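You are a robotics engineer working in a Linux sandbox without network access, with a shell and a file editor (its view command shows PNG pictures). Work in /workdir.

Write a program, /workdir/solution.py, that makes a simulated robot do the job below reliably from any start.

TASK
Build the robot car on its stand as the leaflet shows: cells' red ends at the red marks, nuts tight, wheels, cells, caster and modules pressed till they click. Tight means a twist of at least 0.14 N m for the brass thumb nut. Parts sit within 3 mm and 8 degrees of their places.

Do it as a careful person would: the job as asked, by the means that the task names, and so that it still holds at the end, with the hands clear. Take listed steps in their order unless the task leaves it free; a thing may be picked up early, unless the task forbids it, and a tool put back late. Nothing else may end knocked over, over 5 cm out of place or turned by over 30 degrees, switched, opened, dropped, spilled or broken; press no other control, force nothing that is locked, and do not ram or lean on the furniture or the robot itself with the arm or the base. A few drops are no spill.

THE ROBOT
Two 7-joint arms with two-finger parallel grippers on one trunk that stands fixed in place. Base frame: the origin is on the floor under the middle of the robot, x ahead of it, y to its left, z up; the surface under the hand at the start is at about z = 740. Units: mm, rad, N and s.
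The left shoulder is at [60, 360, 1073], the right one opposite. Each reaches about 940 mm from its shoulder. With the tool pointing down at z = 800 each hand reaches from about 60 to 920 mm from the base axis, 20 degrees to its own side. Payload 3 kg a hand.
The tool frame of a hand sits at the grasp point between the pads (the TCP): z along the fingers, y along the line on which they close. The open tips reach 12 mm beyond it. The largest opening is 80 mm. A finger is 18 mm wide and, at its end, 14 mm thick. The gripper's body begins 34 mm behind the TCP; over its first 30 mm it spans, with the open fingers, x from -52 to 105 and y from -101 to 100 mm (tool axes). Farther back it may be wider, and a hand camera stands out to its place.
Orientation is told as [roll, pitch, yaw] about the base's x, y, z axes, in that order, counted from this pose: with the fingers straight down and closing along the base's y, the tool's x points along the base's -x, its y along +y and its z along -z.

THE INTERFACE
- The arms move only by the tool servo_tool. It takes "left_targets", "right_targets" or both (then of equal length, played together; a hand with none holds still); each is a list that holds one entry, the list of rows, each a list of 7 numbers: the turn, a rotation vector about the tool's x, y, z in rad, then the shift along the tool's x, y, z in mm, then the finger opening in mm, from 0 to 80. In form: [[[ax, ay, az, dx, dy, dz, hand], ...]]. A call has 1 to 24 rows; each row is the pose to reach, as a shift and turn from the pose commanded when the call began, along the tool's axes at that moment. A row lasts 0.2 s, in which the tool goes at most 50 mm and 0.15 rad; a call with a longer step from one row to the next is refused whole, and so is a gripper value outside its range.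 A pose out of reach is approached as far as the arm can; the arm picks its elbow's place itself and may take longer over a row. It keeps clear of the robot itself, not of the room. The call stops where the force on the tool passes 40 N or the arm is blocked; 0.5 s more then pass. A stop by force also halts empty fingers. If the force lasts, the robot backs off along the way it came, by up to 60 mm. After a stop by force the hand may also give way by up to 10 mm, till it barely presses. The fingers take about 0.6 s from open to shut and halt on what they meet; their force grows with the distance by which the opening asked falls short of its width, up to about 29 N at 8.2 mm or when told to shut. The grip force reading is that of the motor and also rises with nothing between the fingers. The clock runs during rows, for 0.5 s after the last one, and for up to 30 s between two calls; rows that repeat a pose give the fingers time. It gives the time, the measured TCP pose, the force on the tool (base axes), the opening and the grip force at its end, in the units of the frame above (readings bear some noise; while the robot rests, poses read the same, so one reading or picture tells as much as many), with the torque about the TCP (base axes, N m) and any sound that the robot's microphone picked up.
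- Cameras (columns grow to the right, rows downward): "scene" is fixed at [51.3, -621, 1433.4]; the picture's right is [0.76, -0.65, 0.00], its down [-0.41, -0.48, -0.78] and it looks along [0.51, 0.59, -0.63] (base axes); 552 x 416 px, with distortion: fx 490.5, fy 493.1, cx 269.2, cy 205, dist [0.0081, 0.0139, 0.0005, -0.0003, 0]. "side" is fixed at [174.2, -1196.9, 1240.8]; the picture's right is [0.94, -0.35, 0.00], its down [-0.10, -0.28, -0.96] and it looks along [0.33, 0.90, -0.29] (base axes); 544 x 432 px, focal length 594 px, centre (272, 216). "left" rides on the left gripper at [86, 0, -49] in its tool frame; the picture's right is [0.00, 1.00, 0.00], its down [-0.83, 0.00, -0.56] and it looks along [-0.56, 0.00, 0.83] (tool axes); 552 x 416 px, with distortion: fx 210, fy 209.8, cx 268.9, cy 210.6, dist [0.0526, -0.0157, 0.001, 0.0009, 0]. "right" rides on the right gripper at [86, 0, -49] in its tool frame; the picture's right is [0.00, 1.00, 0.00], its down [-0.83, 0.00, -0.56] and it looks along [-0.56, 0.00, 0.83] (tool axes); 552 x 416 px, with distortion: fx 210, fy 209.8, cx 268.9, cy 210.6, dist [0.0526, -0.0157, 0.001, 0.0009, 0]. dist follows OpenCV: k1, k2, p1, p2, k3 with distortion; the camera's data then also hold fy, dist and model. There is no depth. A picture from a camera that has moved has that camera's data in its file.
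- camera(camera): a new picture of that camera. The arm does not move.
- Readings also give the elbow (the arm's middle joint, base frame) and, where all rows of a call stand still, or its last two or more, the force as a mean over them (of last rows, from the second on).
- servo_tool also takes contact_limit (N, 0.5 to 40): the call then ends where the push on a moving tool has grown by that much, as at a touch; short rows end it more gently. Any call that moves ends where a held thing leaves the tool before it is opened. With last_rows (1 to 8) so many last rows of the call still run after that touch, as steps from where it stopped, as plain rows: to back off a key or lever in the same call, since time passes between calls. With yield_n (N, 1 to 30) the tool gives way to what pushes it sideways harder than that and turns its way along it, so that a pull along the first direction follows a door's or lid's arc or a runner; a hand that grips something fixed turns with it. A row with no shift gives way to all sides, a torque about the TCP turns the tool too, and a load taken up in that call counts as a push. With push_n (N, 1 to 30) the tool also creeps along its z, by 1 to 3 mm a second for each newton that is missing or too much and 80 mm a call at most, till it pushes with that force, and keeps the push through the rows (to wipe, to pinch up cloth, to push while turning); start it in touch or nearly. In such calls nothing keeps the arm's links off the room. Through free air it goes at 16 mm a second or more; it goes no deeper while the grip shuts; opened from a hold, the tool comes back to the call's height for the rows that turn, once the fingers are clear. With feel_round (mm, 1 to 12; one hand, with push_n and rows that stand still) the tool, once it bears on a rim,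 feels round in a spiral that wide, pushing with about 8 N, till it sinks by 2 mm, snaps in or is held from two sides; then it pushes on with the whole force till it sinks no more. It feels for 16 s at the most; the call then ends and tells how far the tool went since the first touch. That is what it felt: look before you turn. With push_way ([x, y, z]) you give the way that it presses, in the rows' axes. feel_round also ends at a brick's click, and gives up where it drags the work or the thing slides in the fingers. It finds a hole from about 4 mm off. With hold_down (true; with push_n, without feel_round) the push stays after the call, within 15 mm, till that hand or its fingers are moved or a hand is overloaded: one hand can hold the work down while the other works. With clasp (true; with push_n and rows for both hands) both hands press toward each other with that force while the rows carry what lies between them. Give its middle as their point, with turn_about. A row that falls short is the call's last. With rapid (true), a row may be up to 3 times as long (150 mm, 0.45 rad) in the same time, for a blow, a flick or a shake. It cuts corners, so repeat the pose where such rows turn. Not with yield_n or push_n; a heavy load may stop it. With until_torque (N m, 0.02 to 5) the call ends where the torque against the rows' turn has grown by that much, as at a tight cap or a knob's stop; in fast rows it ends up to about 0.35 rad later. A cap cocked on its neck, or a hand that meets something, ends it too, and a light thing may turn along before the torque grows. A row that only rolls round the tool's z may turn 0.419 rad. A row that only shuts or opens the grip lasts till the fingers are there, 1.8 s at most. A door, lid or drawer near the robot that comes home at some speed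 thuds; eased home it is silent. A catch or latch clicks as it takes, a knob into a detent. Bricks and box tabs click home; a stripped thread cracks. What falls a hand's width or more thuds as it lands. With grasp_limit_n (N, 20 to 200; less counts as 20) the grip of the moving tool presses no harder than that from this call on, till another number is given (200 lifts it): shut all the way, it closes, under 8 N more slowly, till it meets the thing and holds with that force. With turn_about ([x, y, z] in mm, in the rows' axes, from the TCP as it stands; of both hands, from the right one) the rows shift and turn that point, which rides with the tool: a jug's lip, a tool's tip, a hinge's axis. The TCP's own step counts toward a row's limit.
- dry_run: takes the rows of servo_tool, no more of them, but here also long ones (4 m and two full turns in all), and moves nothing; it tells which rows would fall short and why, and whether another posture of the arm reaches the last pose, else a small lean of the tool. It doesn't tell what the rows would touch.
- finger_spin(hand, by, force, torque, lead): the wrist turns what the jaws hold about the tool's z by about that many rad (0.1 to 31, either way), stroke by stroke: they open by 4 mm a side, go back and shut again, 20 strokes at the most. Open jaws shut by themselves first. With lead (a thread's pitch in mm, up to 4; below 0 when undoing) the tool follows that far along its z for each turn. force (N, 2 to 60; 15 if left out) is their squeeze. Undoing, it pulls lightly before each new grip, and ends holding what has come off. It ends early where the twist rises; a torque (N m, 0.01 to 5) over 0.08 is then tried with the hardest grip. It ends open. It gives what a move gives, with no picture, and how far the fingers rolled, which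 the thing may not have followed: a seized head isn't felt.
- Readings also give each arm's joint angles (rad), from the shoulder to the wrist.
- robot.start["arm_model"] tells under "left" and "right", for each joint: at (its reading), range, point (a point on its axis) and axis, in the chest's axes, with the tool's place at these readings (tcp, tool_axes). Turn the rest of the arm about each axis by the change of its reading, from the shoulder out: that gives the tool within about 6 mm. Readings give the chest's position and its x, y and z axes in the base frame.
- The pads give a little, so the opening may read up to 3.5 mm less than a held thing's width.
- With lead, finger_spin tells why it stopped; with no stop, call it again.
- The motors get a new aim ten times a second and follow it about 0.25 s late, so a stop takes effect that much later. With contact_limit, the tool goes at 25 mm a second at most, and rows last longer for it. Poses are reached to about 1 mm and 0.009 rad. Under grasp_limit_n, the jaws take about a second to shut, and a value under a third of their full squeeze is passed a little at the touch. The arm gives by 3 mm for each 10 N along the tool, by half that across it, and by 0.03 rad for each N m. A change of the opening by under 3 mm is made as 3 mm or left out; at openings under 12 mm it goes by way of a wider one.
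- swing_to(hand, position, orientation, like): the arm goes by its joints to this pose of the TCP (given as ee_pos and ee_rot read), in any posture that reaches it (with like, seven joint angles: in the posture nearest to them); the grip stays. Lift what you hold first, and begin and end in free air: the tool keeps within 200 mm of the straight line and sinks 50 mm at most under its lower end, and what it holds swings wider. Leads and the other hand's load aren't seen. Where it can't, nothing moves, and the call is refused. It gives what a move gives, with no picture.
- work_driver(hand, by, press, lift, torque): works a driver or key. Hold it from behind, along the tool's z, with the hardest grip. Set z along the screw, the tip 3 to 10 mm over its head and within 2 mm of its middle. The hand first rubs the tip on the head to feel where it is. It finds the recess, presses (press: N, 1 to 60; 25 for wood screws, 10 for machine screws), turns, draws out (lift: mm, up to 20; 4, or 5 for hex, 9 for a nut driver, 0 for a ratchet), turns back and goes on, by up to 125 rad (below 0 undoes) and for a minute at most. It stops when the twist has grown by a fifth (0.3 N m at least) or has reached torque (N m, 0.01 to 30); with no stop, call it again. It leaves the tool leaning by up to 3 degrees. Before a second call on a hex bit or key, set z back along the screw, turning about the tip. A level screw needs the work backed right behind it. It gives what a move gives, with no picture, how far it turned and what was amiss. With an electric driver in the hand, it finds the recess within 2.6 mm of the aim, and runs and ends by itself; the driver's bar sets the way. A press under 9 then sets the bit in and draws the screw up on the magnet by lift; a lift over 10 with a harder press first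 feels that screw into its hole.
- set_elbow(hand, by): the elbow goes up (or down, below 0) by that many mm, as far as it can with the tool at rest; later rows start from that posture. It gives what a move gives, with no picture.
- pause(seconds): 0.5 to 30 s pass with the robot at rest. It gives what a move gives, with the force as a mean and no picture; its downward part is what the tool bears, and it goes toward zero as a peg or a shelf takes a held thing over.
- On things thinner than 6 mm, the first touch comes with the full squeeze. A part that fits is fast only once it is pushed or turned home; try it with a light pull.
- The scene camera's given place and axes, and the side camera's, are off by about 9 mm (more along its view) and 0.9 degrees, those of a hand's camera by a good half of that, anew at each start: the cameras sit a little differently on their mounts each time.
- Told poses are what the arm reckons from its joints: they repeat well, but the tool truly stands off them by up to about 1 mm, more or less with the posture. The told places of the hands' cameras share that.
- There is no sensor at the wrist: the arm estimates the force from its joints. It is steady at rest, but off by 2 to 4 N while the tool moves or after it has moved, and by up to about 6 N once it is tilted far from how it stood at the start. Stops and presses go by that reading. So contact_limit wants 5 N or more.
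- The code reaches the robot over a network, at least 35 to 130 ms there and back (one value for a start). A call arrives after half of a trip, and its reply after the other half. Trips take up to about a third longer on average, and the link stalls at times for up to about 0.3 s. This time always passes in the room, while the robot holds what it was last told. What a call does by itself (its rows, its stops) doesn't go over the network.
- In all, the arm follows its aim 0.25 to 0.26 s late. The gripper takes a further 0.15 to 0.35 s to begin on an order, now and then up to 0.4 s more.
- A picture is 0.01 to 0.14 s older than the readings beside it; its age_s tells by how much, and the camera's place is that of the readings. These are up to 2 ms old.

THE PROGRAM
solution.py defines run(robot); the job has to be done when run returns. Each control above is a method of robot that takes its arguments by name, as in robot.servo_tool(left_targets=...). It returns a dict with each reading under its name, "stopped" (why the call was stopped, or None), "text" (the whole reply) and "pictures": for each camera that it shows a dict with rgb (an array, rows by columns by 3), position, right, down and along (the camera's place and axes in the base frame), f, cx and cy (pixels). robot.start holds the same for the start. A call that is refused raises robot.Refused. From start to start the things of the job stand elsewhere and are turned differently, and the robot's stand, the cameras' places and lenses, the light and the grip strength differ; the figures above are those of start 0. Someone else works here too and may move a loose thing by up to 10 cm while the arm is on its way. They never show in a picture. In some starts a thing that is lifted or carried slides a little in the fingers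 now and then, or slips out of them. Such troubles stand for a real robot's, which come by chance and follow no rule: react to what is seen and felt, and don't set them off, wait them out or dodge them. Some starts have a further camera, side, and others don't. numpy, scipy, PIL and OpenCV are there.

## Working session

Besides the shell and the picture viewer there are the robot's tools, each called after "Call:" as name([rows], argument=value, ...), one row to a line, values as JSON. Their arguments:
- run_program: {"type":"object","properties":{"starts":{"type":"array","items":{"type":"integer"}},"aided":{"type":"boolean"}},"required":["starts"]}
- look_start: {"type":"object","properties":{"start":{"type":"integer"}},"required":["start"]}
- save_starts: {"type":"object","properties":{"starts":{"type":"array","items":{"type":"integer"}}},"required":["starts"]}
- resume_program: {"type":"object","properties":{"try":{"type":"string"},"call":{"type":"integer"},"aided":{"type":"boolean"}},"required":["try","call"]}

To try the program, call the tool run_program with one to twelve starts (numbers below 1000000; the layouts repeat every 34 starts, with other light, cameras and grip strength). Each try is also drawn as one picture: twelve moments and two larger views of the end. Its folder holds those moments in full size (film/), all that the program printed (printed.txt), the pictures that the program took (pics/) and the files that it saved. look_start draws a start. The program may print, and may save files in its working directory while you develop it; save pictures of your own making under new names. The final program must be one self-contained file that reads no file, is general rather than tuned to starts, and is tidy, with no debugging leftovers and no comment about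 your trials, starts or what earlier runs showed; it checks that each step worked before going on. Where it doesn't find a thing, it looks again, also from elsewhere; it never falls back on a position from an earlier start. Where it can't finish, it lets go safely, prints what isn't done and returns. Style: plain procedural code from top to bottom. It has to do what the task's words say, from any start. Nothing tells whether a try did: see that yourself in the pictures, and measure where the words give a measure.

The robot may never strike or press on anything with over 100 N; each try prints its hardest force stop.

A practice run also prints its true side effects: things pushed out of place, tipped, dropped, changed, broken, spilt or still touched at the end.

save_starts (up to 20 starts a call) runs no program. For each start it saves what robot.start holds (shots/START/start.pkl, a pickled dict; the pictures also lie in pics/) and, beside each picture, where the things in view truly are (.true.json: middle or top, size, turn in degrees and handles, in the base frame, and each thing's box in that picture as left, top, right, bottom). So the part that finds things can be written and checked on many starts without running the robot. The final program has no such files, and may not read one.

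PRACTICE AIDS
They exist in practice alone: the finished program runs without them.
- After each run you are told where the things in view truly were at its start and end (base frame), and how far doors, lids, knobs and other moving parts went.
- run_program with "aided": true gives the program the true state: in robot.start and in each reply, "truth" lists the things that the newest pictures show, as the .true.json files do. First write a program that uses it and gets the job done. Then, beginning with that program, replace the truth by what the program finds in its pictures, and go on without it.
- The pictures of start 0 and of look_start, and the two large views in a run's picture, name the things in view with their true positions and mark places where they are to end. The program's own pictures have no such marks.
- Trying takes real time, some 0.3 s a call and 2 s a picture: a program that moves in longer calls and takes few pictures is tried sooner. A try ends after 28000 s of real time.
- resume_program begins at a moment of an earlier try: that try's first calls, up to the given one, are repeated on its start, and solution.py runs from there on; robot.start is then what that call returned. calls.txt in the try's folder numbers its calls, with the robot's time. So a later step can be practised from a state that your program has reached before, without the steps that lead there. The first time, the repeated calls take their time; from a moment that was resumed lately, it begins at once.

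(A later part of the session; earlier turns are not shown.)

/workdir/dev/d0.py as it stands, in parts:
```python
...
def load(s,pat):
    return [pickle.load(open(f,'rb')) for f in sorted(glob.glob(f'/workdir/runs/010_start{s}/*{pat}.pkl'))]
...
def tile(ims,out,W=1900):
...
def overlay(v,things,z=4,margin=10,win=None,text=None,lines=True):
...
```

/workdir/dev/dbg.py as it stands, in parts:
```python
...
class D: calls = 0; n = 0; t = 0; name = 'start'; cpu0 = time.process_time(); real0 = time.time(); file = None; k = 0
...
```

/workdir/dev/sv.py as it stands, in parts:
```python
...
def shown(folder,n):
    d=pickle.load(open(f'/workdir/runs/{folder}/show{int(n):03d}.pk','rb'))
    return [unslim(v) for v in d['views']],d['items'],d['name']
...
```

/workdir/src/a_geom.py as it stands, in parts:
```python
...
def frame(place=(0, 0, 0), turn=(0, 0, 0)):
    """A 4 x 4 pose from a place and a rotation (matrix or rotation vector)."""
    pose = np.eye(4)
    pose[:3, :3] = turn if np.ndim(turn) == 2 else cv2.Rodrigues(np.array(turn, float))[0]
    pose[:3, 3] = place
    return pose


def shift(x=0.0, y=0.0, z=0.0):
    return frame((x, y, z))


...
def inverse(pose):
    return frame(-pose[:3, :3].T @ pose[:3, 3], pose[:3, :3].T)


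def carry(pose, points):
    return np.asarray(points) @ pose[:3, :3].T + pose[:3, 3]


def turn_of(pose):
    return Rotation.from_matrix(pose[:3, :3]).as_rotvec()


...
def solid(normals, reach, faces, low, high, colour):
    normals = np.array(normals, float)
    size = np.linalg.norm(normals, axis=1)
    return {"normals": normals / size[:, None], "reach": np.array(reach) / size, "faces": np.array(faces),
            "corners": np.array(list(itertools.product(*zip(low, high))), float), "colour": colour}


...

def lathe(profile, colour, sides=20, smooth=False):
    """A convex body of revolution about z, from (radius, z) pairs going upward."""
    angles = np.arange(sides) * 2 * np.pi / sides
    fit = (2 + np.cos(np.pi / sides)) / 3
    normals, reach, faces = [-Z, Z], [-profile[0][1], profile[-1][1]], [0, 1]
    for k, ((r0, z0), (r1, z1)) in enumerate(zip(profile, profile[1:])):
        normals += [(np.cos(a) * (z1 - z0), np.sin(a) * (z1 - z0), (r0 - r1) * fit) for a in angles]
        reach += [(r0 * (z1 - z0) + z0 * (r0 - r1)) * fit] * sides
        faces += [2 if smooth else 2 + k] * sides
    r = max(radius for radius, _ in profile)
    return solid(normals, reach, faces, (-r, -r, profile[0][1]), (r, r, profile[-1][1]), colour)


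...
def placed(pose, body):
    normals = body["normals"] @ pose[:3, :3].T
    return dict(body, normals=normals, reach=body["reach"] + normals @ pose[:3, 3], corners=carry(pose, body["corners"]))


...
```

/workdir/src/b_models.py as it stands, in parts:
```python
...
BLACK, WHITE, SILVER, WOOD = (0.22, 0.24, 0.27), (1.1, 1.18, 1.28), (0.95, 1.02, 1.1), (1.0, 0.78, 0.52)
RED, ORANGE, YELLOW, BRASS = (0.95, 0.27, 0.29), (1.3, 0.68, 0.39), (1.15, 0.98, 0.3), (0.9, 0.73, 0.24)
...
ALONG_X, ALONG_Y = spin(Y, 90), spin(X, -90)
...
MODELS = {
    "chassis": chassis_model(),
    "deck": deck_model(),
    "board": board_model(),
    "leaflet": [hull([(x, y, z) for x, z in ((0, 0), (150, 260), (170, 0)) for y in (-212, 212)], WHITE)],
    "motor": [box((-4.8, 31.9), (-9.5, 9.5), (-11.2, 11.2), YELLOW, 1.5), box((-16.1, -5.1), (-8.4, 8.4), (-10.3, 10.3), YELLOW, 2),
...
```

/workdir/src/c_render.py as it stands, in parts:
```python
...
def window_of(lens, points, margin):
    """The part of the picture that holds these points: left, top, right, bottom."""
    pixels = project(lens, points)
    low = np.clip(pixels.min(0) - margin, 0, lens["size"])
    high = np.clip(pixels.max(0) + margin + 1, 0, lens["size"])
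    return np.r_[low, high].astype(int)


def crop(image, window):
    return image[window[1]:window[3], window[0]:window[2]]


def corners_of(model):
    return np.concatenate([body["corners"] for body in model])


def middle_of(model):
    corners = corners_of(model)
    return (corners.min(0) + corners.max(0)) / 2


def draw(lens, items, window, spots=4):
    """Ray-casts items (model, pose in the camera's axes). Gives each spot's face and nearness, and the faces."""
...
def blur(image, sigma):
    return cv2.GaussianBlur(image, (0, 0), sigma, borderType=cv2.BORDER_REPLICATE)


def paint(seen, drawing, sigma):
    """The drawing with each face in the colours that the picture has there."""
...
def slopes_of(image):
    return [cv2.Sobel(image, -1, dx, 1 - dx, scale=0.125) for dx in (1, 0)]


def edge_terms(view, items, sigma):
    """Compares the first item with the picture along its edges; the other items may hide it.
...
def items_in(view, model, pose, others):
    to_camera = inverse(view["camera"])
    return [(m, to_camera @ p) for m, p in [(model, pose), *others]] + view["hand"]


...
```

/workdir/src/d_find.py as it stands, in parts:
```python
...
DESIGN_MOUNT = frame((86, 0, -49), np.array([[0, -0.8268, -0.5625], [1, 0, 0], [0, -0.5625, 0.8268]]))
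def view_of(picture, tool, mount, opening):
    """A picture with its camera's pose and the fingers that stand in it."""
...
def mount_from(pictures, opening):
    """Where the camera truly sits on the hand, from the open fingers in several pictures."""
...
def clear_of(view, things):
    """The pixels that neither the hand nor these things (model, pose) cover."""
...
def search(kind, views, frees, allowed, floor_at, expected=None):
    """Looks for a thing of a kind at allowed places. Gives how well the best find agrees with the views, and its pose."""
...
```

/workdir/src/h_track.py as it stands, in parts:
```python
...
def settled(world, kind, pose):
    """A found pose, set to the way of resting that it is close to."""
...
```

```bash
cd /workdir/dev; export OMP_NUM_THREADS=1 OPENBLAS_NUM_THREADS=1; cat pm.py | head -90; python sv.py 011_start6 16:02 21:2 23:2 18:2 -z 3
```

```text
from vt import *
OR=(1.3,.6,.25);WH=(1.2,1.25,1.3);BK=(.25,.27,.3);BL=(.25,.4,.95);SB=(.3,.6,1.05);SI=(1.1,1.1,1.1);PU=(.6,.35,.9);YE=(1.25,1,.15);GR=(.15,.5,.25);RD=(1.1,.25,.22);BR=(.95,.7,.15);TE=(.25,.85,.75)
ALONG_X=spin(Y,90);ALONG_Y=spin(X,-90)
def lamp(hx=6,hy=6,h=21,bx=-7.5,bz=14.5,br=4.5):
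    return [box((-hx,hx),(-hy,hy),(0,h),OR,0.4),placed(shift(bx,0,bz),ball(br,WH))]
def servo(hx=6,hy=11.5,h=22,ty=15.5,t0=16,t1=18,nr=5,s0=26,s1=34,sx=8.3,sy=11.2,w=2,fl=28):
    return [box((-hx,hx),(-hy,hy),(0,h),BL,0.4),box((-hx+.1,hx-.1),(-ty,ty),(t0,t1),BL),rod(nr,h,s0,WH),box((-sx+.2,sx-.2),(-sy+.2,sy-.2),(s0+.1,fl),WH)]+socket(0,0,sx-w,sy-w,w,s0,s1,WH,1.3)
def sonar(px=5.5,py=8,ph=8,b0=3.2,b1=4.8,by=22.5,bz0=8,bz1=28,cr=8,cy=13,cz=18,cx=-8.8):
    return [box((-px,px),(-py,py),(0,ph),BK),box((b0,b1),(-by,by),(bz0,bz1),SB)]+[placed(shift(0,s*cy,cz)@ALONG_X,rod(cr,cx,b0,SI)) for s in(1,-1)]
def buzzer(hb=7,h0=6,r=6.5,h=19,dr=5):
    return [box((-hb,hb),(-hb,hb),(0,h0),BK),lathe([(r,h0),(r,h-1),(r-1,h-.1)],BK),rod(dr,h-1,h,WH)]
def radio(bx=9,by=5,bh=7,px=7.5,py=.8,h=33,cx=6,cy=2.5,c0=9,c1=23):
    return [box((-bx,bx),(-by,by),(0,bh),BK),box((-px,px),(-py,py),(bh,h),PU),box((-cx,cx),(-cy,cy),(c0,c1),SI)]
def motor(g0=-5,g1=32,hy=9.5,h=22,b0=-16,b1=-5.5,by=9,c0=-28,c1=-17,cy=8.5,k0=-32,k1=-29,ky=9.5,sx=21,sr=2.7,sl=23.5,bev=1,bb=2.5,cb=3,bh=10.5,ch=10):
    return [box((g0,g1),(-hy,hy),(0,h),YE,bev),box((b0,b1),(-by,by),(h/2-bh,h/2+bh),YE,bb),box((c0,c1),(-cy,cy),(h/2-ch,h/2+ch),SI,cb),box((k0,k1),(-ky,ky),(0,h),BK,.6),placed(shift(sx,0,h/2)@ALONG_Y,rod(sr,hy,sl,WH,12))]
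def nut(r=10.3,z0=4,h=14,cr=6.5,hr=2.5):
    return [rod(r,z0,h,BR),rod(cr,0,z0,BR),rod(hr,h-1,h+.05,BK,12)]
def caster(fr=14,fh=3,kr=9,kh=16,sr=9.5,sh=-12,br=6.5,bz=-12.5):
    return [rod(fr,0,fh,WH,24),lathe([(kr,fh),(kr,kh-1),(kr-1,kh)],WH),lathe([(sr-2,sh),(sr,sh+2),(sr,0)],WH),placed(shift(z=bz),ball(br,SI))]
def wheel(r=28.6,h=20,ro=22,ri=20.5,hub=5.5,sw=2,hh=20.2):
    m=[rod(r,0,h,BK,30),rod(ro,h-1,h+.05,WH,30),rod(ri,h-1,h+.1,(.3,.3,.31),30),rod(hub,h-1,hh+.2,RD)]
    return m+[placed(spin(Z,72*k),box((3,ri+.5),(-sw,sw),(h-1,h+.15),WH)) for k in range(5)]
def defaults(fn):
    import inspect
    return {k:float(p.default) for k,p in inspect.signature(fn).parameters.items()}
def lying(c,yaw,fn,rots):
    m=fn();cs=corners_of(m);mid=(cs.min(0)+cs.max(0))/2
    return [shift(*c)@spin(Z,yaw+a)@r@shift(*-mid) for a in (0,90,180,270) for r in rots]
CB=(.25,.45,.85);WO=(1,.75,.45);DK=(1.1,1.12,1.1)
def chassis(x0=-110,x1=60,hy=51.5,th=2.5,hx=-87.5,hr=9.5,px=5,py=20,ph=24,sh=40,sr=2.4,b0=-28.5,b1=41,by=25,bh=10.5,bw=2.5,bm=2.7,bf=2,
            m0=-22,m1=46.5,mi=26.5,mo=52,mh=18,mw=2.2,ml=9,wh=8,ww=2,s0=28,s1=37.5,sth=8,cx=-16,cy=12.5,r0=-33,rh=10,rw=8):
    m=[box((x0,x1),(-hy,hy),(-th,0),CB),placed(shift(hx),rod(hr,-1,.03,BK,24)),box((b0+.1,b1-.1),(-by+.1,by-.1),(0,bf),BK),box((b0+.1,b1-.1),(-bm,bm),(0,bh-.05),BK)]
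    m+=socket((b0+b1)/2,0,(b1-b0)/2-bw,by-bw,bw,0,bh,BK,.8)
    for s in(1,-1):
        m+=[box((50*s-px,50*s+px),(-py,py),(0,ph),CB),placed(shift(50*s),lathe([(sr,ph),(sr,sh-1.5),(sr-.8,sh)],SI,12,True)),
            box((x0,m0),(s*hy,s*(hy-ww)),(0,wh),CB),box((s0,s1),(s*mo,s*(mo-mw)),(0,sth),CB),
            box((cx-6,cx+6),(s*cy-1.3,s*cy+1.3),(0,bf+.1),RD),box((cx-1.3,cx+1.3),(s*cy-6,s*cy+6),(0,bf+.11),RD),box((r0,b0),(s*cy-rw,s*cy+rw),(0,rh),RD)]
        for e,d in((m0,1),(m1,-1)):
            m+=[box((e,e+d*mw),(s*mi,s*mo),(0,mh),CB,cuts=[((d,0,1),1.3)]),box((e+d*.05,e+d*ml),(s*mi,s*(mi+mw)),(0,mh),CB,cuts=[((0,s,1),1.3)]),box((e+d*.05,e+d*ml),(s*mo,s*(mo-mw)),(0,mh),CB,cuts=[((0,-s,1),1.3)])]
    return m
def stand(f0=-116,f1=-108.5,r0=61,r1=68.5,y0=23,y1=38,top=0.5,s0=-61,s1=-35,sy0=52.5,sy1=60,t0=-61,t1=-35,ty=86,ry=38):
    m=[]
    for s in(1,-1):
        m+=[box((f0,f1),(s*y0,s*y1),(-26.6,top),WO),box((r0,r1),(s*y0,s*y1),(-26.6,top),WO),box((s0,s1),(s*sy0,s*sy1),(-26.6,top),WO),box((t0,t1),(s*sy1,s*ty),(-26.6,-24.6),SI),box((f1,r0),(s*y0,s*ry),(-26.6,-2.6),WO)]
    return m
def deck(x0=-85,x1=85,hy=28.5,w0=3,w1=60,wy=52,th=3,h0=-29,h1=71,hr=3,c0=-13,c1=57,cy=28.5,cw=2,ch=7,vx=-56,vhx=8.5,vhy=14,sh=9,sw=2.2,lx=-77,ly=19.5,lh=8.5,rx=19,ry=40,rhx=11.5,rhy=7.5,zx=19,zy=-40,zh=9.5):
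    m=[box((x0,x1),(-hy,hy),(0,th),DK),box((w0,w1),(-wy,wy),(0.01,th-.01),DK)]+[placed(shift(h),rod(hr,1,th+.03,BK,16)) for h in(h0,h1)]
    m+=socket((c0+c1)/2,0,(c1-c0)/2-cw,cy-cw,cw,th,ch,DK,.8)
    for x,y,a,b in((vx,0,vhx,vhy),(lx,ly,lh,lh),(lx,-ly,lh,lh),(rx,ry,rhx,rhy),(zx,zy,zh,zh)): m+=socket(x,y,a-sw,b-sw,sw,th,sh,BK,1.2)
    return m
def deck(x0=-107.5,x1=61.5,hy=28.5,w0=-18.5,w1=38.5,wy=52,th=3,hr=2.8,c0=-34.5,c1=35.5,cy=28.5,cw=2,cl=10,ch=7,vx=-77.5,vhx=8.5,vhy=14,sh=9,sw=2.2,lx=-98.5,ly=19.5,lh=8.5,rx=-2.5,ry=40,rhx=11.5,rhy=7.5,zx=-2.5,zy=-40,zh=9.5,hx=50):
    m=[box((x0,x1),(-hy,hy),(0,th),DK),box((w0,w1),(-wy,wy),(0.01,th-.01),DK)]+[placed(shift(h),rod(hr,1,th+.03,BK,16)) for h in(-hx,hx)]
    for e,d in((c0,1),(c1,-1)):
        m+=[box((e,e+d*cw),(-cy,cy),(th,ch),DK,cuts=[((d,0,1),1.2)])]+[box((e+d*.05,e+d*cl),(s*cy,s*(cy-cw)),(th,ch),DK,cuts=[((0,-s,1),1.2)]) for s in(1,-1)]
    for x,y,a,b in((vx,0,vhx,vhy),(lx,ly,lh,lh),(lx,-ly,lh,lh),(rx,ry,rhx,rhy),(zx,zy,zh,zh)): m+=socket(x,y,a-sw,b-sw,sw,th,sh,BK,1.2)
    return m
def cell(r=9,h=32.5,red=-23,e=-31.5,nr=3):
    return [placed(ALONG_X,b) for b in (rod(r,red,h,TE),rod(r,e,red,RD),rod(nr,-32.5,e,SI,12))]
PAD=(.3,.3,.32);FW=(1,1.03,1.08)
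def finger(g,px=8.7,p0=-5.5,p1=12.2,py=8.6,pc=2,ty=13.6,tx=8.7,k0=8,k1=15.2,kz=-6,e0=17.5,e1=26,ez=-26,ex=10.5,b0=8.5,bz=-26.5):
    def slab(rows,c): return hull([(s*x,g/2+y,z) for x,ys,z in rows for y in ys for s in(1,-1)],c)
    one=[slab([(px,(0,py),p0),(px,(0,py),p1-pc),(px-pc,(0,py),p1)],PAD),slab([(tx,(py,ty),kz),(tx,(py,ty),p1-pc),(tx-pc,(py,ty),p1)],FW),
         slab([(tx,(k0,k1),kz),(ex,(e0,e1),ez)],FW),box((-ex,ex),(g/2+e0,g/2+e1),(-42,ez),FW),box((-ex,ex),(g/2+b0,g/2+e0),(-42,bz),FW)]
    return one+[placed(spin(Z,180),b) for b in one]
TB=(.35,.65,1.1)
def ctrl(hx=33.5,hy=26.5,bh=4,th=5.5,l0=-28,l1=22,ly=21.5,s0=-20,s1=12,sy=-21.5,hw=4.3,w=1.6,h=14.5,u0=22,u1=33,uy=6.5,uw=6,uh=13,kx=26,ky=-14,kr=3,kh=12.5,cx=-5,cy=0,cr=6):
    return [box((-hx,hx),(-hy,hy),(0,bh),BK),box((-hx,hx),(-hy,hy),(bh,th),GR),box((u0,u1),(uy-uw,uy+uw),(th,uh),SI,.5),placed(shift(kx,ky),rod(kr,th,kh,(.25,.25,.5),12)),
        placed(shift(cx,cy)@spin(Z,45),box((-cr,cr),(-cr,cr),(th,th+1.2),BK))]+socket((l0+l1)/2,ly,(l1-l0)/2-w,hw-w,w,th,h,BK,1)+socket((s0+s1)/2,sy,(s1-s0)/2-w,hw-w,w,th,h,BK,1)
def driver(x0=-30,x1=30,hy=26.5,z0=9,z1=10.6,l0=-22,l1=22,s0=-13,s1=13,py=21.5,pw=2.3,k0=-10,k1=14,ky=11,kh=26,t0=-28,t1=-19,ty=15,tw=5,th=19):
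    m=[box((x0,x1),(-hy,hy),(z0,z1),RD),box((l0,l1),(py-pw,py+pw),(0,z0),BK),box((s0,s1),(-py-pw,-py+pw),(0,z0),BK),box((k0,k1),(-ky,ky),(z1,kh),BK)]
    return m+[box((t0,t1),(s*ty-tw,s*ty+tw),(z1,th),TB,.5) for s in(1,-1)]
N=frame((86,0,-49),Rotation.from_matrix(np.array([[0,1,0],[-.8268,0,-.5625],[-.5625,0,.8268]]).T).as_matrix())
PF=dict(px=8.7,p0=-5.45,p1=12.3,py=9.4,pc=3,ty=14.05,tx=8.9,k0=7.95,k1=15.55,kz=-5.78,e0=17.7,e1=25.4,ez=-22.75,ex=10.15,b0=11.8,bz=-23)
def fingermount(V,g=80,sig=(8,8,6,6,4,4,3,2,2,1.4,1,1)):
    m=np.eye(4);F=finger(g,**PF);pr=np.diag([1/36]*3+[1/.01**2]*3)*3
    for sg in sig:
        x=np.r_[m[:3,3],turn_of(m)];H=pr.copy();G=-pr@x;a=b=0
        for v in V:
            h,gg,a1,b1=edge_terms(v,[(F,inverse(N@m))],1,sg)[0];H+=h/len(V);G-=gg/len(V);a+=a1;b+=b1
        d=np.linalg.solve(H,G)*1.2;m=m@frame(d[:3],d[3:])
    return m,a/b
def driver(x0=-24,x1=24,hy=26,z0=9,z1=10.6,l0=-21.5,l1=21.5,s0=-13.5,s1=13.5,py=22,pw=2,k0=-8,k1=13,ky=10,kw=.7,kb=13,kh=26,t0=-22,t1=-14,ty=16,tw=5,th=18):
    m=[box((x0,x1),(-hy,hy),(z0,z1),RD),box((l0,l1),(py-pw,py+pw),(0,z0),BK),box((s0,s1),(-py-pw,-py+pw),(0,z0),BK),box((k0+.02,k1-.02),(-ky,ky),(z1,kb),BK)]
    m+=[box((k0,k1),(y-kw,y+kw),(z1,kh),BK) for y in np.linspace(-ky,ky,6)]
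    return m+[box((t0,t1),(s*ty-tw,s*ty+tw),(z1,th),TB,.5) for s in(1,-1)]
```

View /workdir/v/s.png

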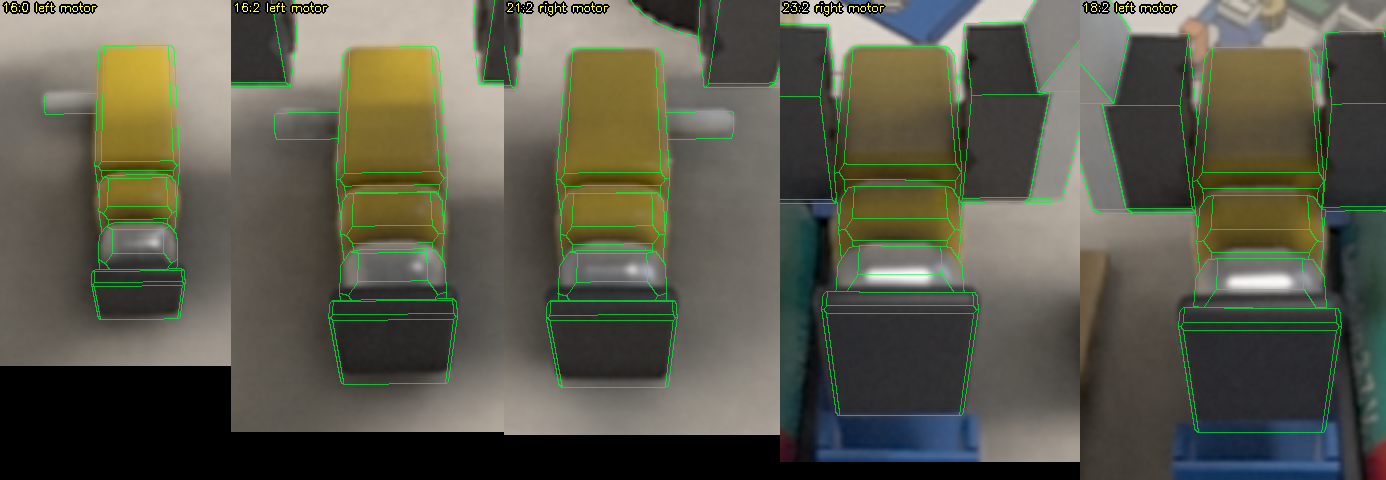

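```bash
cd /workdir/dev; export OMP_NUM_THREADS=1 OPENBLAS_NUM_THREADS=1; cat vt.py | sed -n 1,111p | cut -c1-220; ls ../runs/005_start5/*motor* | head -30; python sv.py 011_start6 16:012 21:12 20 23:2 -z 4 -raw -m 8
```

```text
import sys,glob,pickle,time
for f in ('a_geom','c_render'): exec(open(f'/workdir/src/{f}.py').read())
np.set_printoptions(precision=2,suppress=True,linewidth=160)
def mkview(p):
    cam=frame(p['position'],Rotation.from_matrix(np.array([p['right'],p['down'],p['along']]).T).as_matrix())
    op=np.ones(p['rgb'].shape[:2],bool)
    return dict(lens=lens_of(p),rgb=p['rgb'].astype(np.float32),told=cam,open=op,p=p)
def views(pat,mask=True):
    V=[mkview(pickle.load(open(f,'rb'))) for f in sorted(glob.glob('/workdir/runs/'+pat+'.pkl'))]
    if mask:
        for v in V: v['open'][268:]=False
    return V
def cam(v,mount): return v['told']@mount@v.get('own',np.eye(4))
def joint(sets,mount,sigmas,free_mount=True,pw=1e-2):
    """sets: list of [model,pose,views]"""
    for sg in sigmas:
        n=6*len(sets)+6;H=np.zeros((n,n));g=np.zeros(n);ag=[]
        for k,(m,T,V) in enumerate(sets):
            a=b=0
            for v in V:
                C=inverse(cam(v,mount))@T
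                h,gg,a1,b1=edge_terms(v,[(m,C)],1,sg)[0];a+=a1;b+=b1
                J=np.zeros((6,n));J[:,6*k:6*k+6]=adjoint(C);J[:,-6:]=-np.eye(6)*free_mount
                H+=J.T@h@J;g+=J.T@gg
            ag.append(a/max(b,1))
        d=np.linalg.solve(H+np.diag(np.tile([pw]*3+[pw*1e3]*3,n//6)),g)*1.2
        for k,s in enumerate(sets): s[1]=s[1]@frame(d[6*k:6*k+3],d[6*k+3:6*k+6])
        mount=mount@frame(d[-6:-3],d[-3:])
    return mount,np.array(ag)
def overlay(v,items,z=4,margin=10,win=None):
    lens=v['lens']
    if win is None: win=window_of(lens,carry(items[0][1],corners_of(items[0][0])),margin)
    img=v['rgb'][win[1]:win[3],win[0]:win[2]]
    img=(255*(np.clip(cv2.resize(img,None,fx=z,fy=z,interpolation=cv2.INTER_CUBIC),0,255)/255)**0.7).astype(np.uint8)
    ys,xs=np.mgrid[:img.shape[0],:img.shape[1]]
    uv=np.stack([(xs+0.5+0.5)/z-0.5+win[0],(ys+0.5+0.5)/z-0.5+win[1]],-1)
    fl=cv2.undistortPoints(uv.reshape(-1,1,2),lens['matrix'],lens['dist']).reshape(1,*xs.shape,2)
    M=lens['matrix'].copy();M[:2,2]=(M[:2,2]-win[:2]+0.5)*z-0.5;M[0,0]*=z;M[1,1]*=z
    L=dict(matrix=M,dist=lens['dist'],rays=np.stack([fl[...,0],fl[...,1],np.ones(fl.shape[:3])]).astype(np.float32),size=np.array(xs.shape[::-1]))
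    lab=draw(L,items,np.r_[0,0,L['size']],1)['label'][0]
    e=np.zeros(lab.shape,bool);e[1:]|=lab[1:]!=lab[:-1];e[:,1:]|=lab[:,1:]!=lab[:,:-1]
    img[e]=(img[e]*0.35+np.array([0,255,60])*0.65).astype(np.uint8)
    return img[::-1,::-1,::-1]
def tile(ims,out,W=1900):
    rows=[];cur=[]
    for i in ims:
        if cur and sum(c.shape[1] for c in cur)+i.shape[1]>W: rows.append(cur);cur=[]
        cur.append(i)
    rows.append(cur);R=[]
    W=max(sum(c.shape[1] for c in r) for r in rows)
    for r in rows:
        h=max(c.shape[0] for c in r);a=np.zeros((h,W,3),np.uint8);x=0
        for c in r: a[:c.shape[0],x:x+c.shape[1]]=c;x+=c.shape[1]
        R.append(a)
    cv2.imwrite('/workdir/v/'+out+'.png',np.vstack(R))
def coarse(m,V,mount,cands,sg=3):
    best=[]
    for T in cands:
        s=[[m,T,V]];_,a=joint(s,mount,[4,3,3,2,2,1.4],False);best.append((a[0],s[0][1]))
    best.sort(key=lambda b:-b[0]);return best[0][1],[round(b[0],2) for b in best]
def shapefit(fn,P,T,V,mount,sigmas,fixed=(),own=False,pose=True,mask=None):
    keys=[k for k in P if k not in fixed];n=len(keys);P=dict(P);P0=dict(P)
    for sg in sigmas:
        H=np.zeros((n+6,n+6));g=np.zeros(n+6);e=0.25*sg
        m=fn(**P);pert=[(fn(**{**P,k:P[k]+e}),fn(**{**P,k:P[k]-e})) for k in keys]
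        for v in V:
            C=inverse(cam(v,mount))@T;lens=v['lens']
            if own:
                for _ in range(2):
                    h,gg,_,_=edge_terms(v,[(m,C)],1,sg)[0];A=adjoint(frame(carry(C,corners_of(m).mean(0))))
                    cur=v.get('tw',np.zeros(6));pr=np.diag([own]*3+[own*1e5]*3)
                    d=np.linalg.solve(A.T@h@A+pr,A.T@gg-pr@cur);v['tw']=cur+d;x=A@v['tw'];v['own']=inverse(frame(x[:3],x[3:]));C=inverse(cam(v,mount))@T
            w=window_of(lens,carry(C,corners_of(m)),6+4*sg)
            if min(w[2:]-w[:2])<8: continue
            seen=v['rgb'][w[1]:w[3],w[0]:w[2]];D=draw(lens,[(m,C)],w);pt,means=paint(seen,D,3+2*sg);means=means.astype(np.float32)
            band=lambda i:blur(i,sg)-blur(i,2*sg+1)
            mb=band(blur(pt,.75));sb=band(seen)
            gr=lambda b:[cv2.Sobel(b,-1,dx,1-dx,scale=.125) for dx in(1,0)]
            gm,gs=gr(mb),gr(sb);r=1.5+sg;fl=(1.6/sg)**2
            mp=blur(sum((s*s).sum(2) for s in gm),r);sp=blur(sum((s*s).sum(2) for s in gs),r);cm=blur(sum((a*b).sum(2) for a,b in zip(gm,gs)),r)
            W=np.clip(.4+.6*cm/np.sqrt((mp+.1*fl)*(sp+.1*fl)),.15,1)**2/(.5*(mp+sp)+fl)*v['open'][w[1]:w[3],w[0]:w[2]]
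            def diff(a,b,ee):
                la,lb=draw(lens,[a],w)['label'],draw(lens,[b],w)['label'];ch=la!=lb
                d=np.zeros(la.shape+(3,),np.float32);d[ch]=means[la[ch]]-means[lb[ch]]
                return band(blur(d.mean(0),.75)).ravel()/(2*ee)
            J=[diff((a,C),(b,C),e) for a,b in pert]
            for k in range(6):
                d=np.zeros(6);d[k]=e if k<3 else e/max(15,np.abs(corners_of(m)).max()*.6)
                J.append(diff((m,C@frame(d[:3],d[3:])),(m,C@frame(-d[:3],-d[3:])),d[k])*pose)
            J=np.array(J,np.float64);Wr=np.repeat(W.ravel(),3)
            H+=(J*Wr)@J.T;g+=(J*Wr)@(sb-mb).ravel()
        lam=np.r_[[1.]*n,[1.]*3,[1e3]*3]
        d=np.linalg.solve(H+np.diag(lam),g)*1.2
        for k,x in zip(keys,d): P[k]+=float(np.clip(x,-1,1))
        T=T@frame(d[n:n+3],d[n+3:])
    print(' '.join(f'{k}={P[k]:.2f}' for k in P))
    return P,T
def rectify(v,mount,T,z,xr,yr,s=6,grid=10):
    xs=np.arange(xr[1],xr[0],-1/s);ys=np.arange(yr[1],yr[0],-1/s)
    Xg,Yg=np.meshgrid(xs,ys,indexing='ij');Pt=np.stack([Xg,Yg,np.full(Xg.shape,z)],-1).reshape(-1,3)
    uv=project(v['lens'],carry(inverse(cam(v,mount))@T,Pt)).reshape(*Xg.shape,2).astype(np.float32)
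    img=cv2.remap(v['rgb'],uv[...,0],uv[...,1],cv2.INTER_CUBIC);img=(255*(np.clip(img,0,255)/255)**.65).astype(np.uint8)[:,:,::-1].copy()
    o=img.copy()
    for x in range(int(np.ceil(xr[0]/grid))*grid,int(xr[1])+1,grid):
        r=int(round((xr[1]-x)*s));cv2.line(o,(0,r),(o.shape[1],r),(0,255,0),1)
    for y in range(int(np.ceil(yr[0]/grid))*grid,int(yr[1])+1,grid):
        c=int(round((yr[1]-y)*s));cv2.line(o,(c,0),(c,o.shape[0]),(0,255,0),1)
    img=cv2.addWeighted(o,.35,img,.65,0)
    for x in range(int(np.ceil(xr[0]/grid))*grid,int(xr[1])+1,grid): cv2.putText(img,str(x),(0,int((xr[1]-x)*s)+4),0,.4,(0,255,255),1)
    for y in range(int(np.ceil(yr[0]/grid))*grid,int(yr[1])+1,grid): cv2.putText(img,str(y),(int((yr[1]-y)*s)-10,10),0,.4,(0,255,255),1)
    return img
../runs/005_start5/042_motor.pkl
../runs/005_start5/043_motor.pkl
../runs/005_start5/044_motor.pkl
../runs/005_start5/045_motor.pkl
../runs/005_start5/046_motor.pkl
../runs/005_start5/047_motor.pkl
../runs/005_start5/048_motor.pkl
../runs/005_start5/049_motor.pkl
../runs/005_start5/050_motor.pkl
../runs/005_start5/051_motor.pkl
../runs/005_start5/052_motor.pkl
../runs/005_start5/053_motor.pkl
../runs/005_start5/054_motor.pkl
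../runs/005_start5/055_motor.pkl
../runs/005_start5/056_motor.pkl
```

View /workdir/v/s.png

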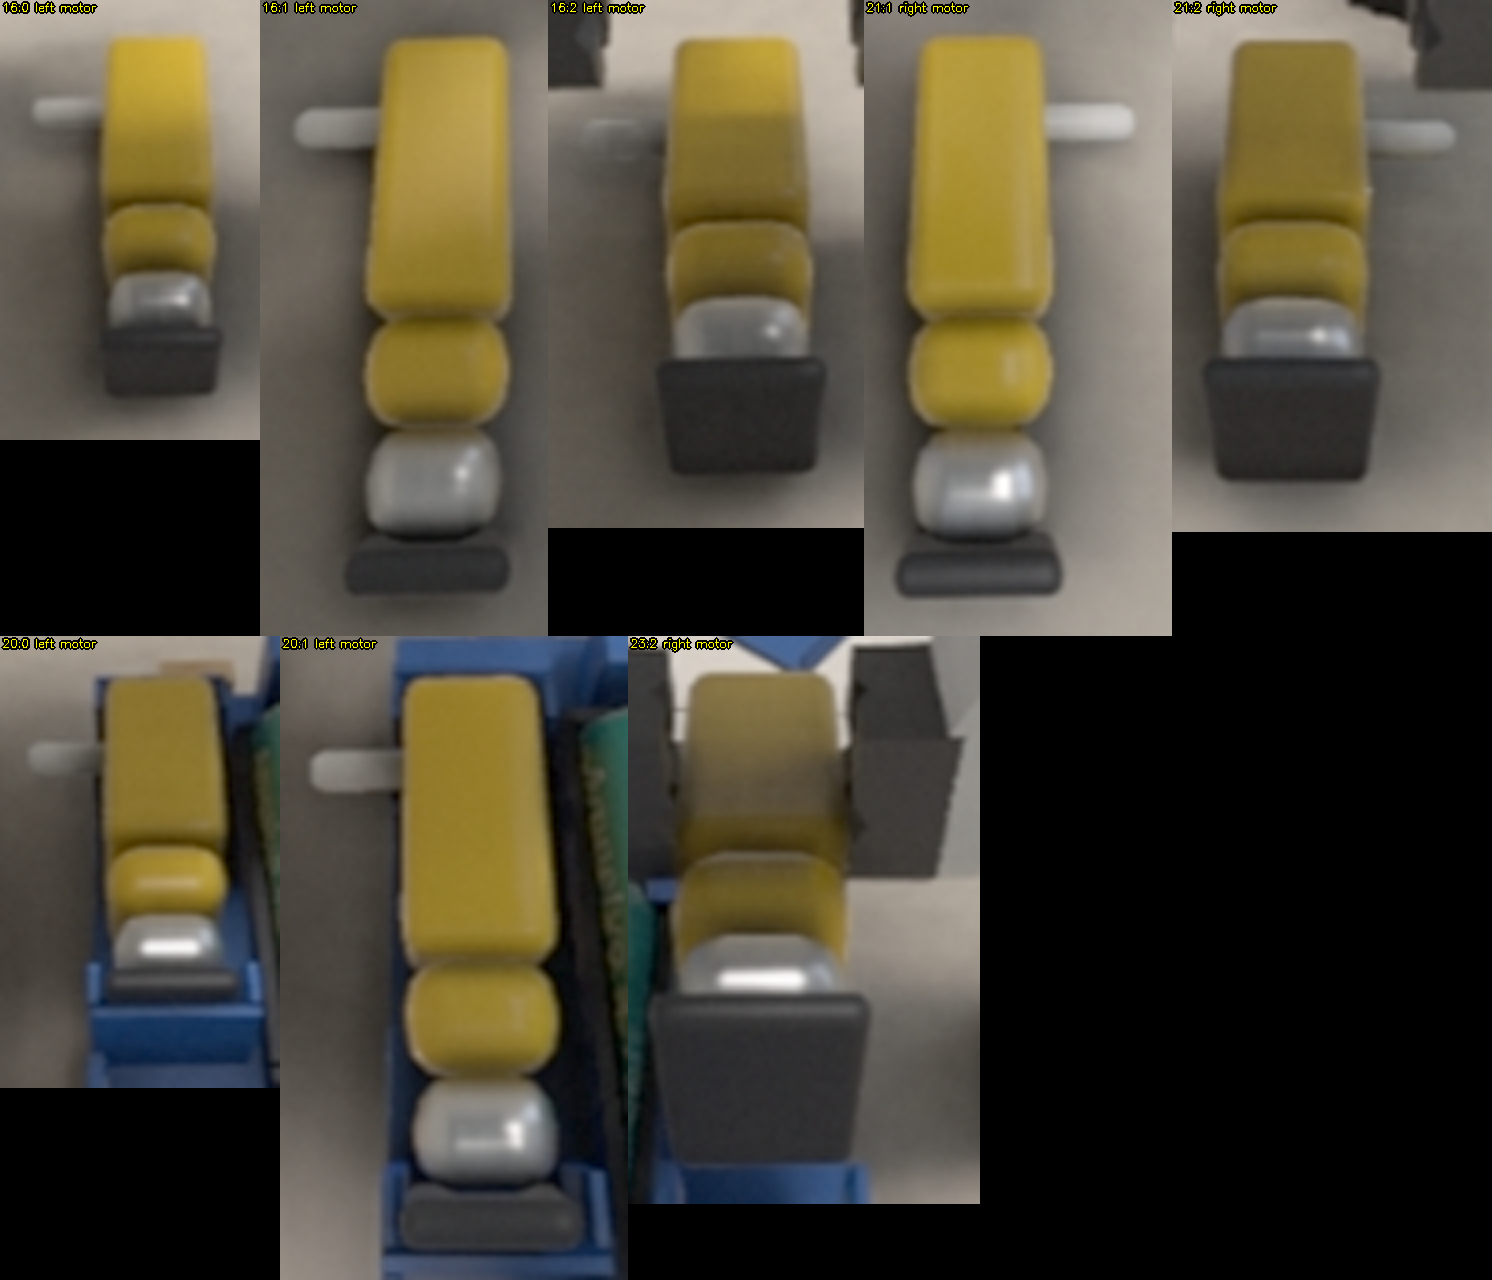

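```bash
cd /workdir; export OMP_NUM_THREADS=1 OPENBLAS_NUM_THREADS=1
python - <<'E'
import re
s=open('src/a_geom.py').read()
s=s.replace('''def lathe(profile''','''def rounded(xs, ys, zs, radius, colour):
    """A box with all its edges rounded, so that only its outline shows."""
    low, high = np.sort([xs, ys, zs]).T
    normals = np.array([n for n in itertools.product((-1, -0.41, 0, 0.41, 1), repeat=3) if np.abs(n).max() == 1])
    reach = np.maximum(normals * (low + radius), normals * (high - radius)).sum(1) + radius * np.linalg.norm(normals, axis=1)
    return solid(normals, reach, [0] * len(normals), low, high, colour)


def lathe(profile''')
open('src/a_geom.py','w').write(s)
E
cat > dev/sf.py <<'E'
# shape fit on the current renderer. groups: dict(pose, views, others, slack)
from sv import *
import inspect
def defaults(fn): return {k:float(p.default) for k,p in inspect.signature(fn).parameters.items()}
def paint_means(seen,D):
    lab=D['label'];n=len(D['owners']);c=np.bincount(lab.ravel(),minlength=n)
    top,bot=lab.max(0),lab.min(0);w=np.where(top==bot,1,.05)
    S=np.stack([np.bincount(lab.ravel(),np.tile((seen[...,k]*w).ravel(),len(lab)),n) for k in range(3)],1);W=np.bincount(lab.ravel(),np.tile(w.ravel(),len(lab)),n)
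    return ((S+.3*D['colours']*np.median(seen,(0,1)))/(W[:,None]+.3)).astype(np.float32)
def shapefit(fn,groups,sigmas,fixed=(),P=None,lam=2.):
    P=dict(P or defaults(fn));P0=dict(P);keys=[k for k in P if k not in fixed];n=len(keys);G=len(groups)
    for g in groups: g.setdefault('prior',g['pose'].copy())
    for sg in sigmas:
        H=np.zeros((n+6*G,)*2);b=np.zeros(n+6*G);e=.2*sg;m=fn(**P);pert=[(fn(**{**P,k:P[k]+e}),fn(**{**P,k:P[k]-e})) for k in keys];ag=[]
        for gi,g in enumerate(groups):
            T=g['pose'];piv=frame(carry(T,middle_of(m)));idx=np.r_[np.arange(n),n+6*gi+np.arange(6)];A=B=0
            for v in g['views']:
                lens=v['lens'];it=lambda mm,TT:items_in(v,mm,TT,g.get('others',()));w=window_of(lens,carry(it(m,T)[0][1],corners_of(m)),6+4*sg)
                if min(w[2:]-w[:2])<8: continue
                seen=crop(v['rgb'],w);D=draw(lens,it(m,T),w);pt=paint(seen,D,3+2*sg);means=paint_means(seen,D)
                band=lambda i:blur(i,sg)-blur(i,2*sg+1)
                mb=band(blur(pt,.75));sb=band(seen);gm,gs=slopes_of(mb),slopes_of(sb);r=1.5+sg;fl=(1.6/sg)**2
                mp,sp,cm=(blur(sum((x*y).sum(2) for x,y in zip(a,c)),r) for a,c in((gm,gm),(gs,gs),(gm,gs)))
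                W=np.clip(.4+.6*cm/np.sqrt((mp+.1*fl)*(sp+.1*fl)),.15,1)**2/(.5*(mp+sp)+fl)*crop(v['open'],w)
                def diff(a,c,ee):
                    la,lb=draw(lens,a,w)['label'],draw(lens,c,w)['label'];ch=la!=lb;d=np.zeros(la.shape+(3,),np.float32);d[ch]=means[la[ch]]-means[lb[ch]]
                    return band(blur(d.mean(0),.75)).ravel()/(2*ee)
                J=[diff(it(a,T),it(c,T),e) for a,c in pert]
                for k in range(6):
                    d=np.zeros(6);d[k]=e if k<3 else e/max(12,np.ptp(corners_of(m),axis=0).max()*.4)
                    J.append(diff(*(it(m,piv@frame(s*d[:3],s*d[3:])@inverse(piv)@T) for s in(1,-1)),d[k]))
                J=np.array(J,np.float64);Wr=np.repeat(W.ravel(),3)*.1;H[np.ix_(idx,idx)]+=(J*Wr)@J.T;b[idx]+=(J*Wr)@(sb-mb).ravel()
                t=edge_terms(v,it(m,T),sg);A+=t[2];B+=t[3]
            sl=np.array(g['slack'],float);f=1/np.r_[sl[:3],np.radians(sl[3:])]**2;off=np.r_[piv[:3,3]-carry(g['prior'],middle_of(m)),turn_of(T@inverse(g['prior']))]
            H[idx[n:],idx[n:]]+=f;b[idx[n:]]-=f*off;ag.append(A/(B+10))
        H[range(n),range(n)]+=lam;b[:n]-=lam*np.array([P[k]-P0[k] for k in keys])
        d=np.linalg.solve(H,b)*1.15
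        for k,x in zip(keys,d): P[k]+=float(np.clip(x,-1,1))
        for gi,g in enumerate(groups):
            piv=frame(carry(g['pose'],middle_of(m)));x=d[n+6*gi:n+6*gi+6];g['pose']=piv@frame(x[:3],x[3:])@inverse(piv)@g['pose']
    print(' '.join(f'{k}={P[k]:.2f}' for k in P));print('agree',np.array(ag))
    return P
def fm(a): return '['+' '.join(f'{v:.1f}' for v in a[:3,3])+' | '+' '.join(f'{v:.1f}' for v in np.degrees(turn_of(a)))+']'
def group(folder,n,slack=(3,3,3,3,3,5),sel=None):
    vs,items,_=shown(folder,n);return dict(pose=items[0][1],views=[v for k,v in enumerate(vs) if sel is None or k in sel],others=[(MODELS[k],p) for k,p in items[1:]],slack=slack)
E
cat > dev/t23.py <<'E'
from sf import *
def motor(g0=-5,g1=32,hy=9.5,hz=11.2,gr=2,b0=-16.5,b1=-5,by=9.2,bz=11,br=4.5,c0=-28.5,c1=-16.5,cy=8.4,cz=10,cr=4.5,k0=-32,k1=-28,ky=9.4,kz=11.2,kr=1.3,sx=21,sr=2.6,sl=23.5):
    return [rounded((g0,g1),(-hy,hy),(-hz,hz),gr,YELLOW),rounded((b0,b1),(-by,by),(-bz,bz),br,YELLOW),rounded((c0,c1),(-cy,cy),(-cz,cz),cr,SILVER),rounded((k0,k1),(-ky,ky),(-kz,kz),kr,BLACK),
      placed(shift(sx)@ALONG_Y,lathe([(sr,9),(sr,sl-1.5),(sr-1,sl)],WHITE,12,True))]
P5=[pickle.load(open(f,'rb')) for f in sorted(glob.glob('/workdir/runs/005_start5/*motor.pkl'))]
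print(P5[0].keys())
G=[group('011_start6',16),group('011_start6',21),group('011_start6',20)]
for g in G[:2]: g['pose']=settled({},'motor',g['pose'])
P=shapefit(motor,G,(1.5,1.2,1,1),fixed=('k0',))
for g in G: print(fm(g['pose']),fm(g['pose']@inverse(g['prior'])))
tile([overlay(v,[(motor(**P),g['pose'])]+g['others'],3) for g in G for v in g['views']],'s',1500)
E
cd dev; time python t23.py
```

```text
dict_keys(['position', 'right', 'down', 'along', 'f', 'cx', 'cy', 'fy', 'dist', 'model', 'age_s', 'rgb', 'tool', 'q', 'gap', 'hand'])
g0=-4.00 g1=31.85 hy=9.36 hz=10.70 gr=2.30 b0=-17.08 b1=-3.54 by=8.63 bz=8.57 br=5.66 c0=-26.72 c1=-17.05 cy=7.63 cz=9.86 cr=4.54 k0=-32.00 k1=-27.22 ky=9.24 kz=11.35 kr=2.14 sx=21.26 sr=2.37 sl=23.62
agree [0.62 0.71 0.75]
[440.3 318.7 749.4 | -0.1 -0.1 -20.4] [-26.2 8.2 12.8 | 0.7 2.1 0.2]
[613.8 -162.8 750.0 | 172.4 50.9 1.0] [-30.4 -10.0 25.1 | -0.9 2.4 -0.2]
[686.2 21.2 778.7 | 0.8 1.4 0.2] [-16.8 12.0 15.0 | 0.5 1.2 -0.3]
real	0m13.981s
user	0m13.803s
sys	0m0.144s
```

```bash
cd /workdir/dev; export OMP_NUM_THREADS=1 OPENBLAS_NUM_THREADS=1
cat > t23.py <<'E'
from sf import *
def motor(g0=-5,g1=32,hy=9.5,hz=11.2,gr=2,b0=-16.5,b1=-5,by=9.2,bz=11,br=4.5,c0=-28.5,c1=-16.5,cy=8.4,cz=10,cr=4.5,k0=-32,k1=-28,ky=9.4,kz=11.2,kr=1.3,sx=21,sr=2.6,sl=23.5):
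    return [rounded((g0,g1),(-hy,hy),(-hz,hz),gr,YELLOW),rounded((b0,b1),(-by,by),(-bz,bz),br,YELLOW),rounded((c0,c1),(-cy,cy),(-cz,cz),cr,SILVER),rounded((k0,k1),(-ky,ky),(-kz,kz),kr,BLACK),
      placed(shift(sx)@ALONG_Y,lathe([(sr,9),(sr,sl-1.5),(sr-1,sl)],WHITE,12,True))]
A5=[pickle.load(open(f,'rb')) for f in sorted(glob.glob('/workdir/runs/005_start5/*.pkl')) if 'start.pkl' not in f]
A5=[p for p in A5 if p.get('hand')=='right'];print(len(A5),A5[0]['gap'])
mount,a=mount_from(A5[::12],80);print(fm(inverse(DESIGN_MOUNT)@mount),a)
pickle.dump(mount,open('mount005.pkl','wb'))
P5=[pickle.load(open(f,'rb')) for f in sorted(glob.glob('/workdir/runs/005_start5/*motor.pkl'))]
VS=[view_of(p,frame(*p['tool']),mount,80) for p in P5]
q,T=search('motor',VS,[clear_of(v,[]) for v in VS],lambda p:True,lambda k,p:740);print(q,fm(T));T=settled({},'motor',T)
G=[dict(pose=T,views=VS,slack=(3,3,1,.05,.05,5))]
P=shapefit(motor,G,(1.5,1.2,1,1),fixed=('k0',))
for g in G: print(fm(g['pose']),fm(inverse(g['prior'])@g['pose']))
tile([overlay(v,[(motor(**P),g['pose'])],3) for g in G for v in g['views']],'s',1500)
E
time python t23.py
```

```text
103 79.9
[-0.4 -6.3 -1.6 | 0.0 0.1 0.0] 0.8047163148865246
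0.5567352275710612 [556.2 -245.5 751.1 | 1.1 1.0 -2.3]
g0=-6.17 g1=32.93 hy=9.22 hz=10.67 gr=1.81 b0=-16.27 b1=-3.07 by=9.12 bz=11.08 br=4.83 c0=-28.10 c1=-16.89 cy=8.52 cz=10.15 cr=3.70 k0=-32.00 k1=-27.72 ky=9.22 kz=10.74 kr=1.38 sx=21.34 sr=2.59 sl=23.33
agree [0.27]
[555.5 -245.5 750.7 | 0.1 -0.0 -2.6] [-0.7 -0.1 -0.5 | 0.1 -0.0 -0.2]
real	0m51.265s
user	0m50.353s
sys	0m0.474s
```

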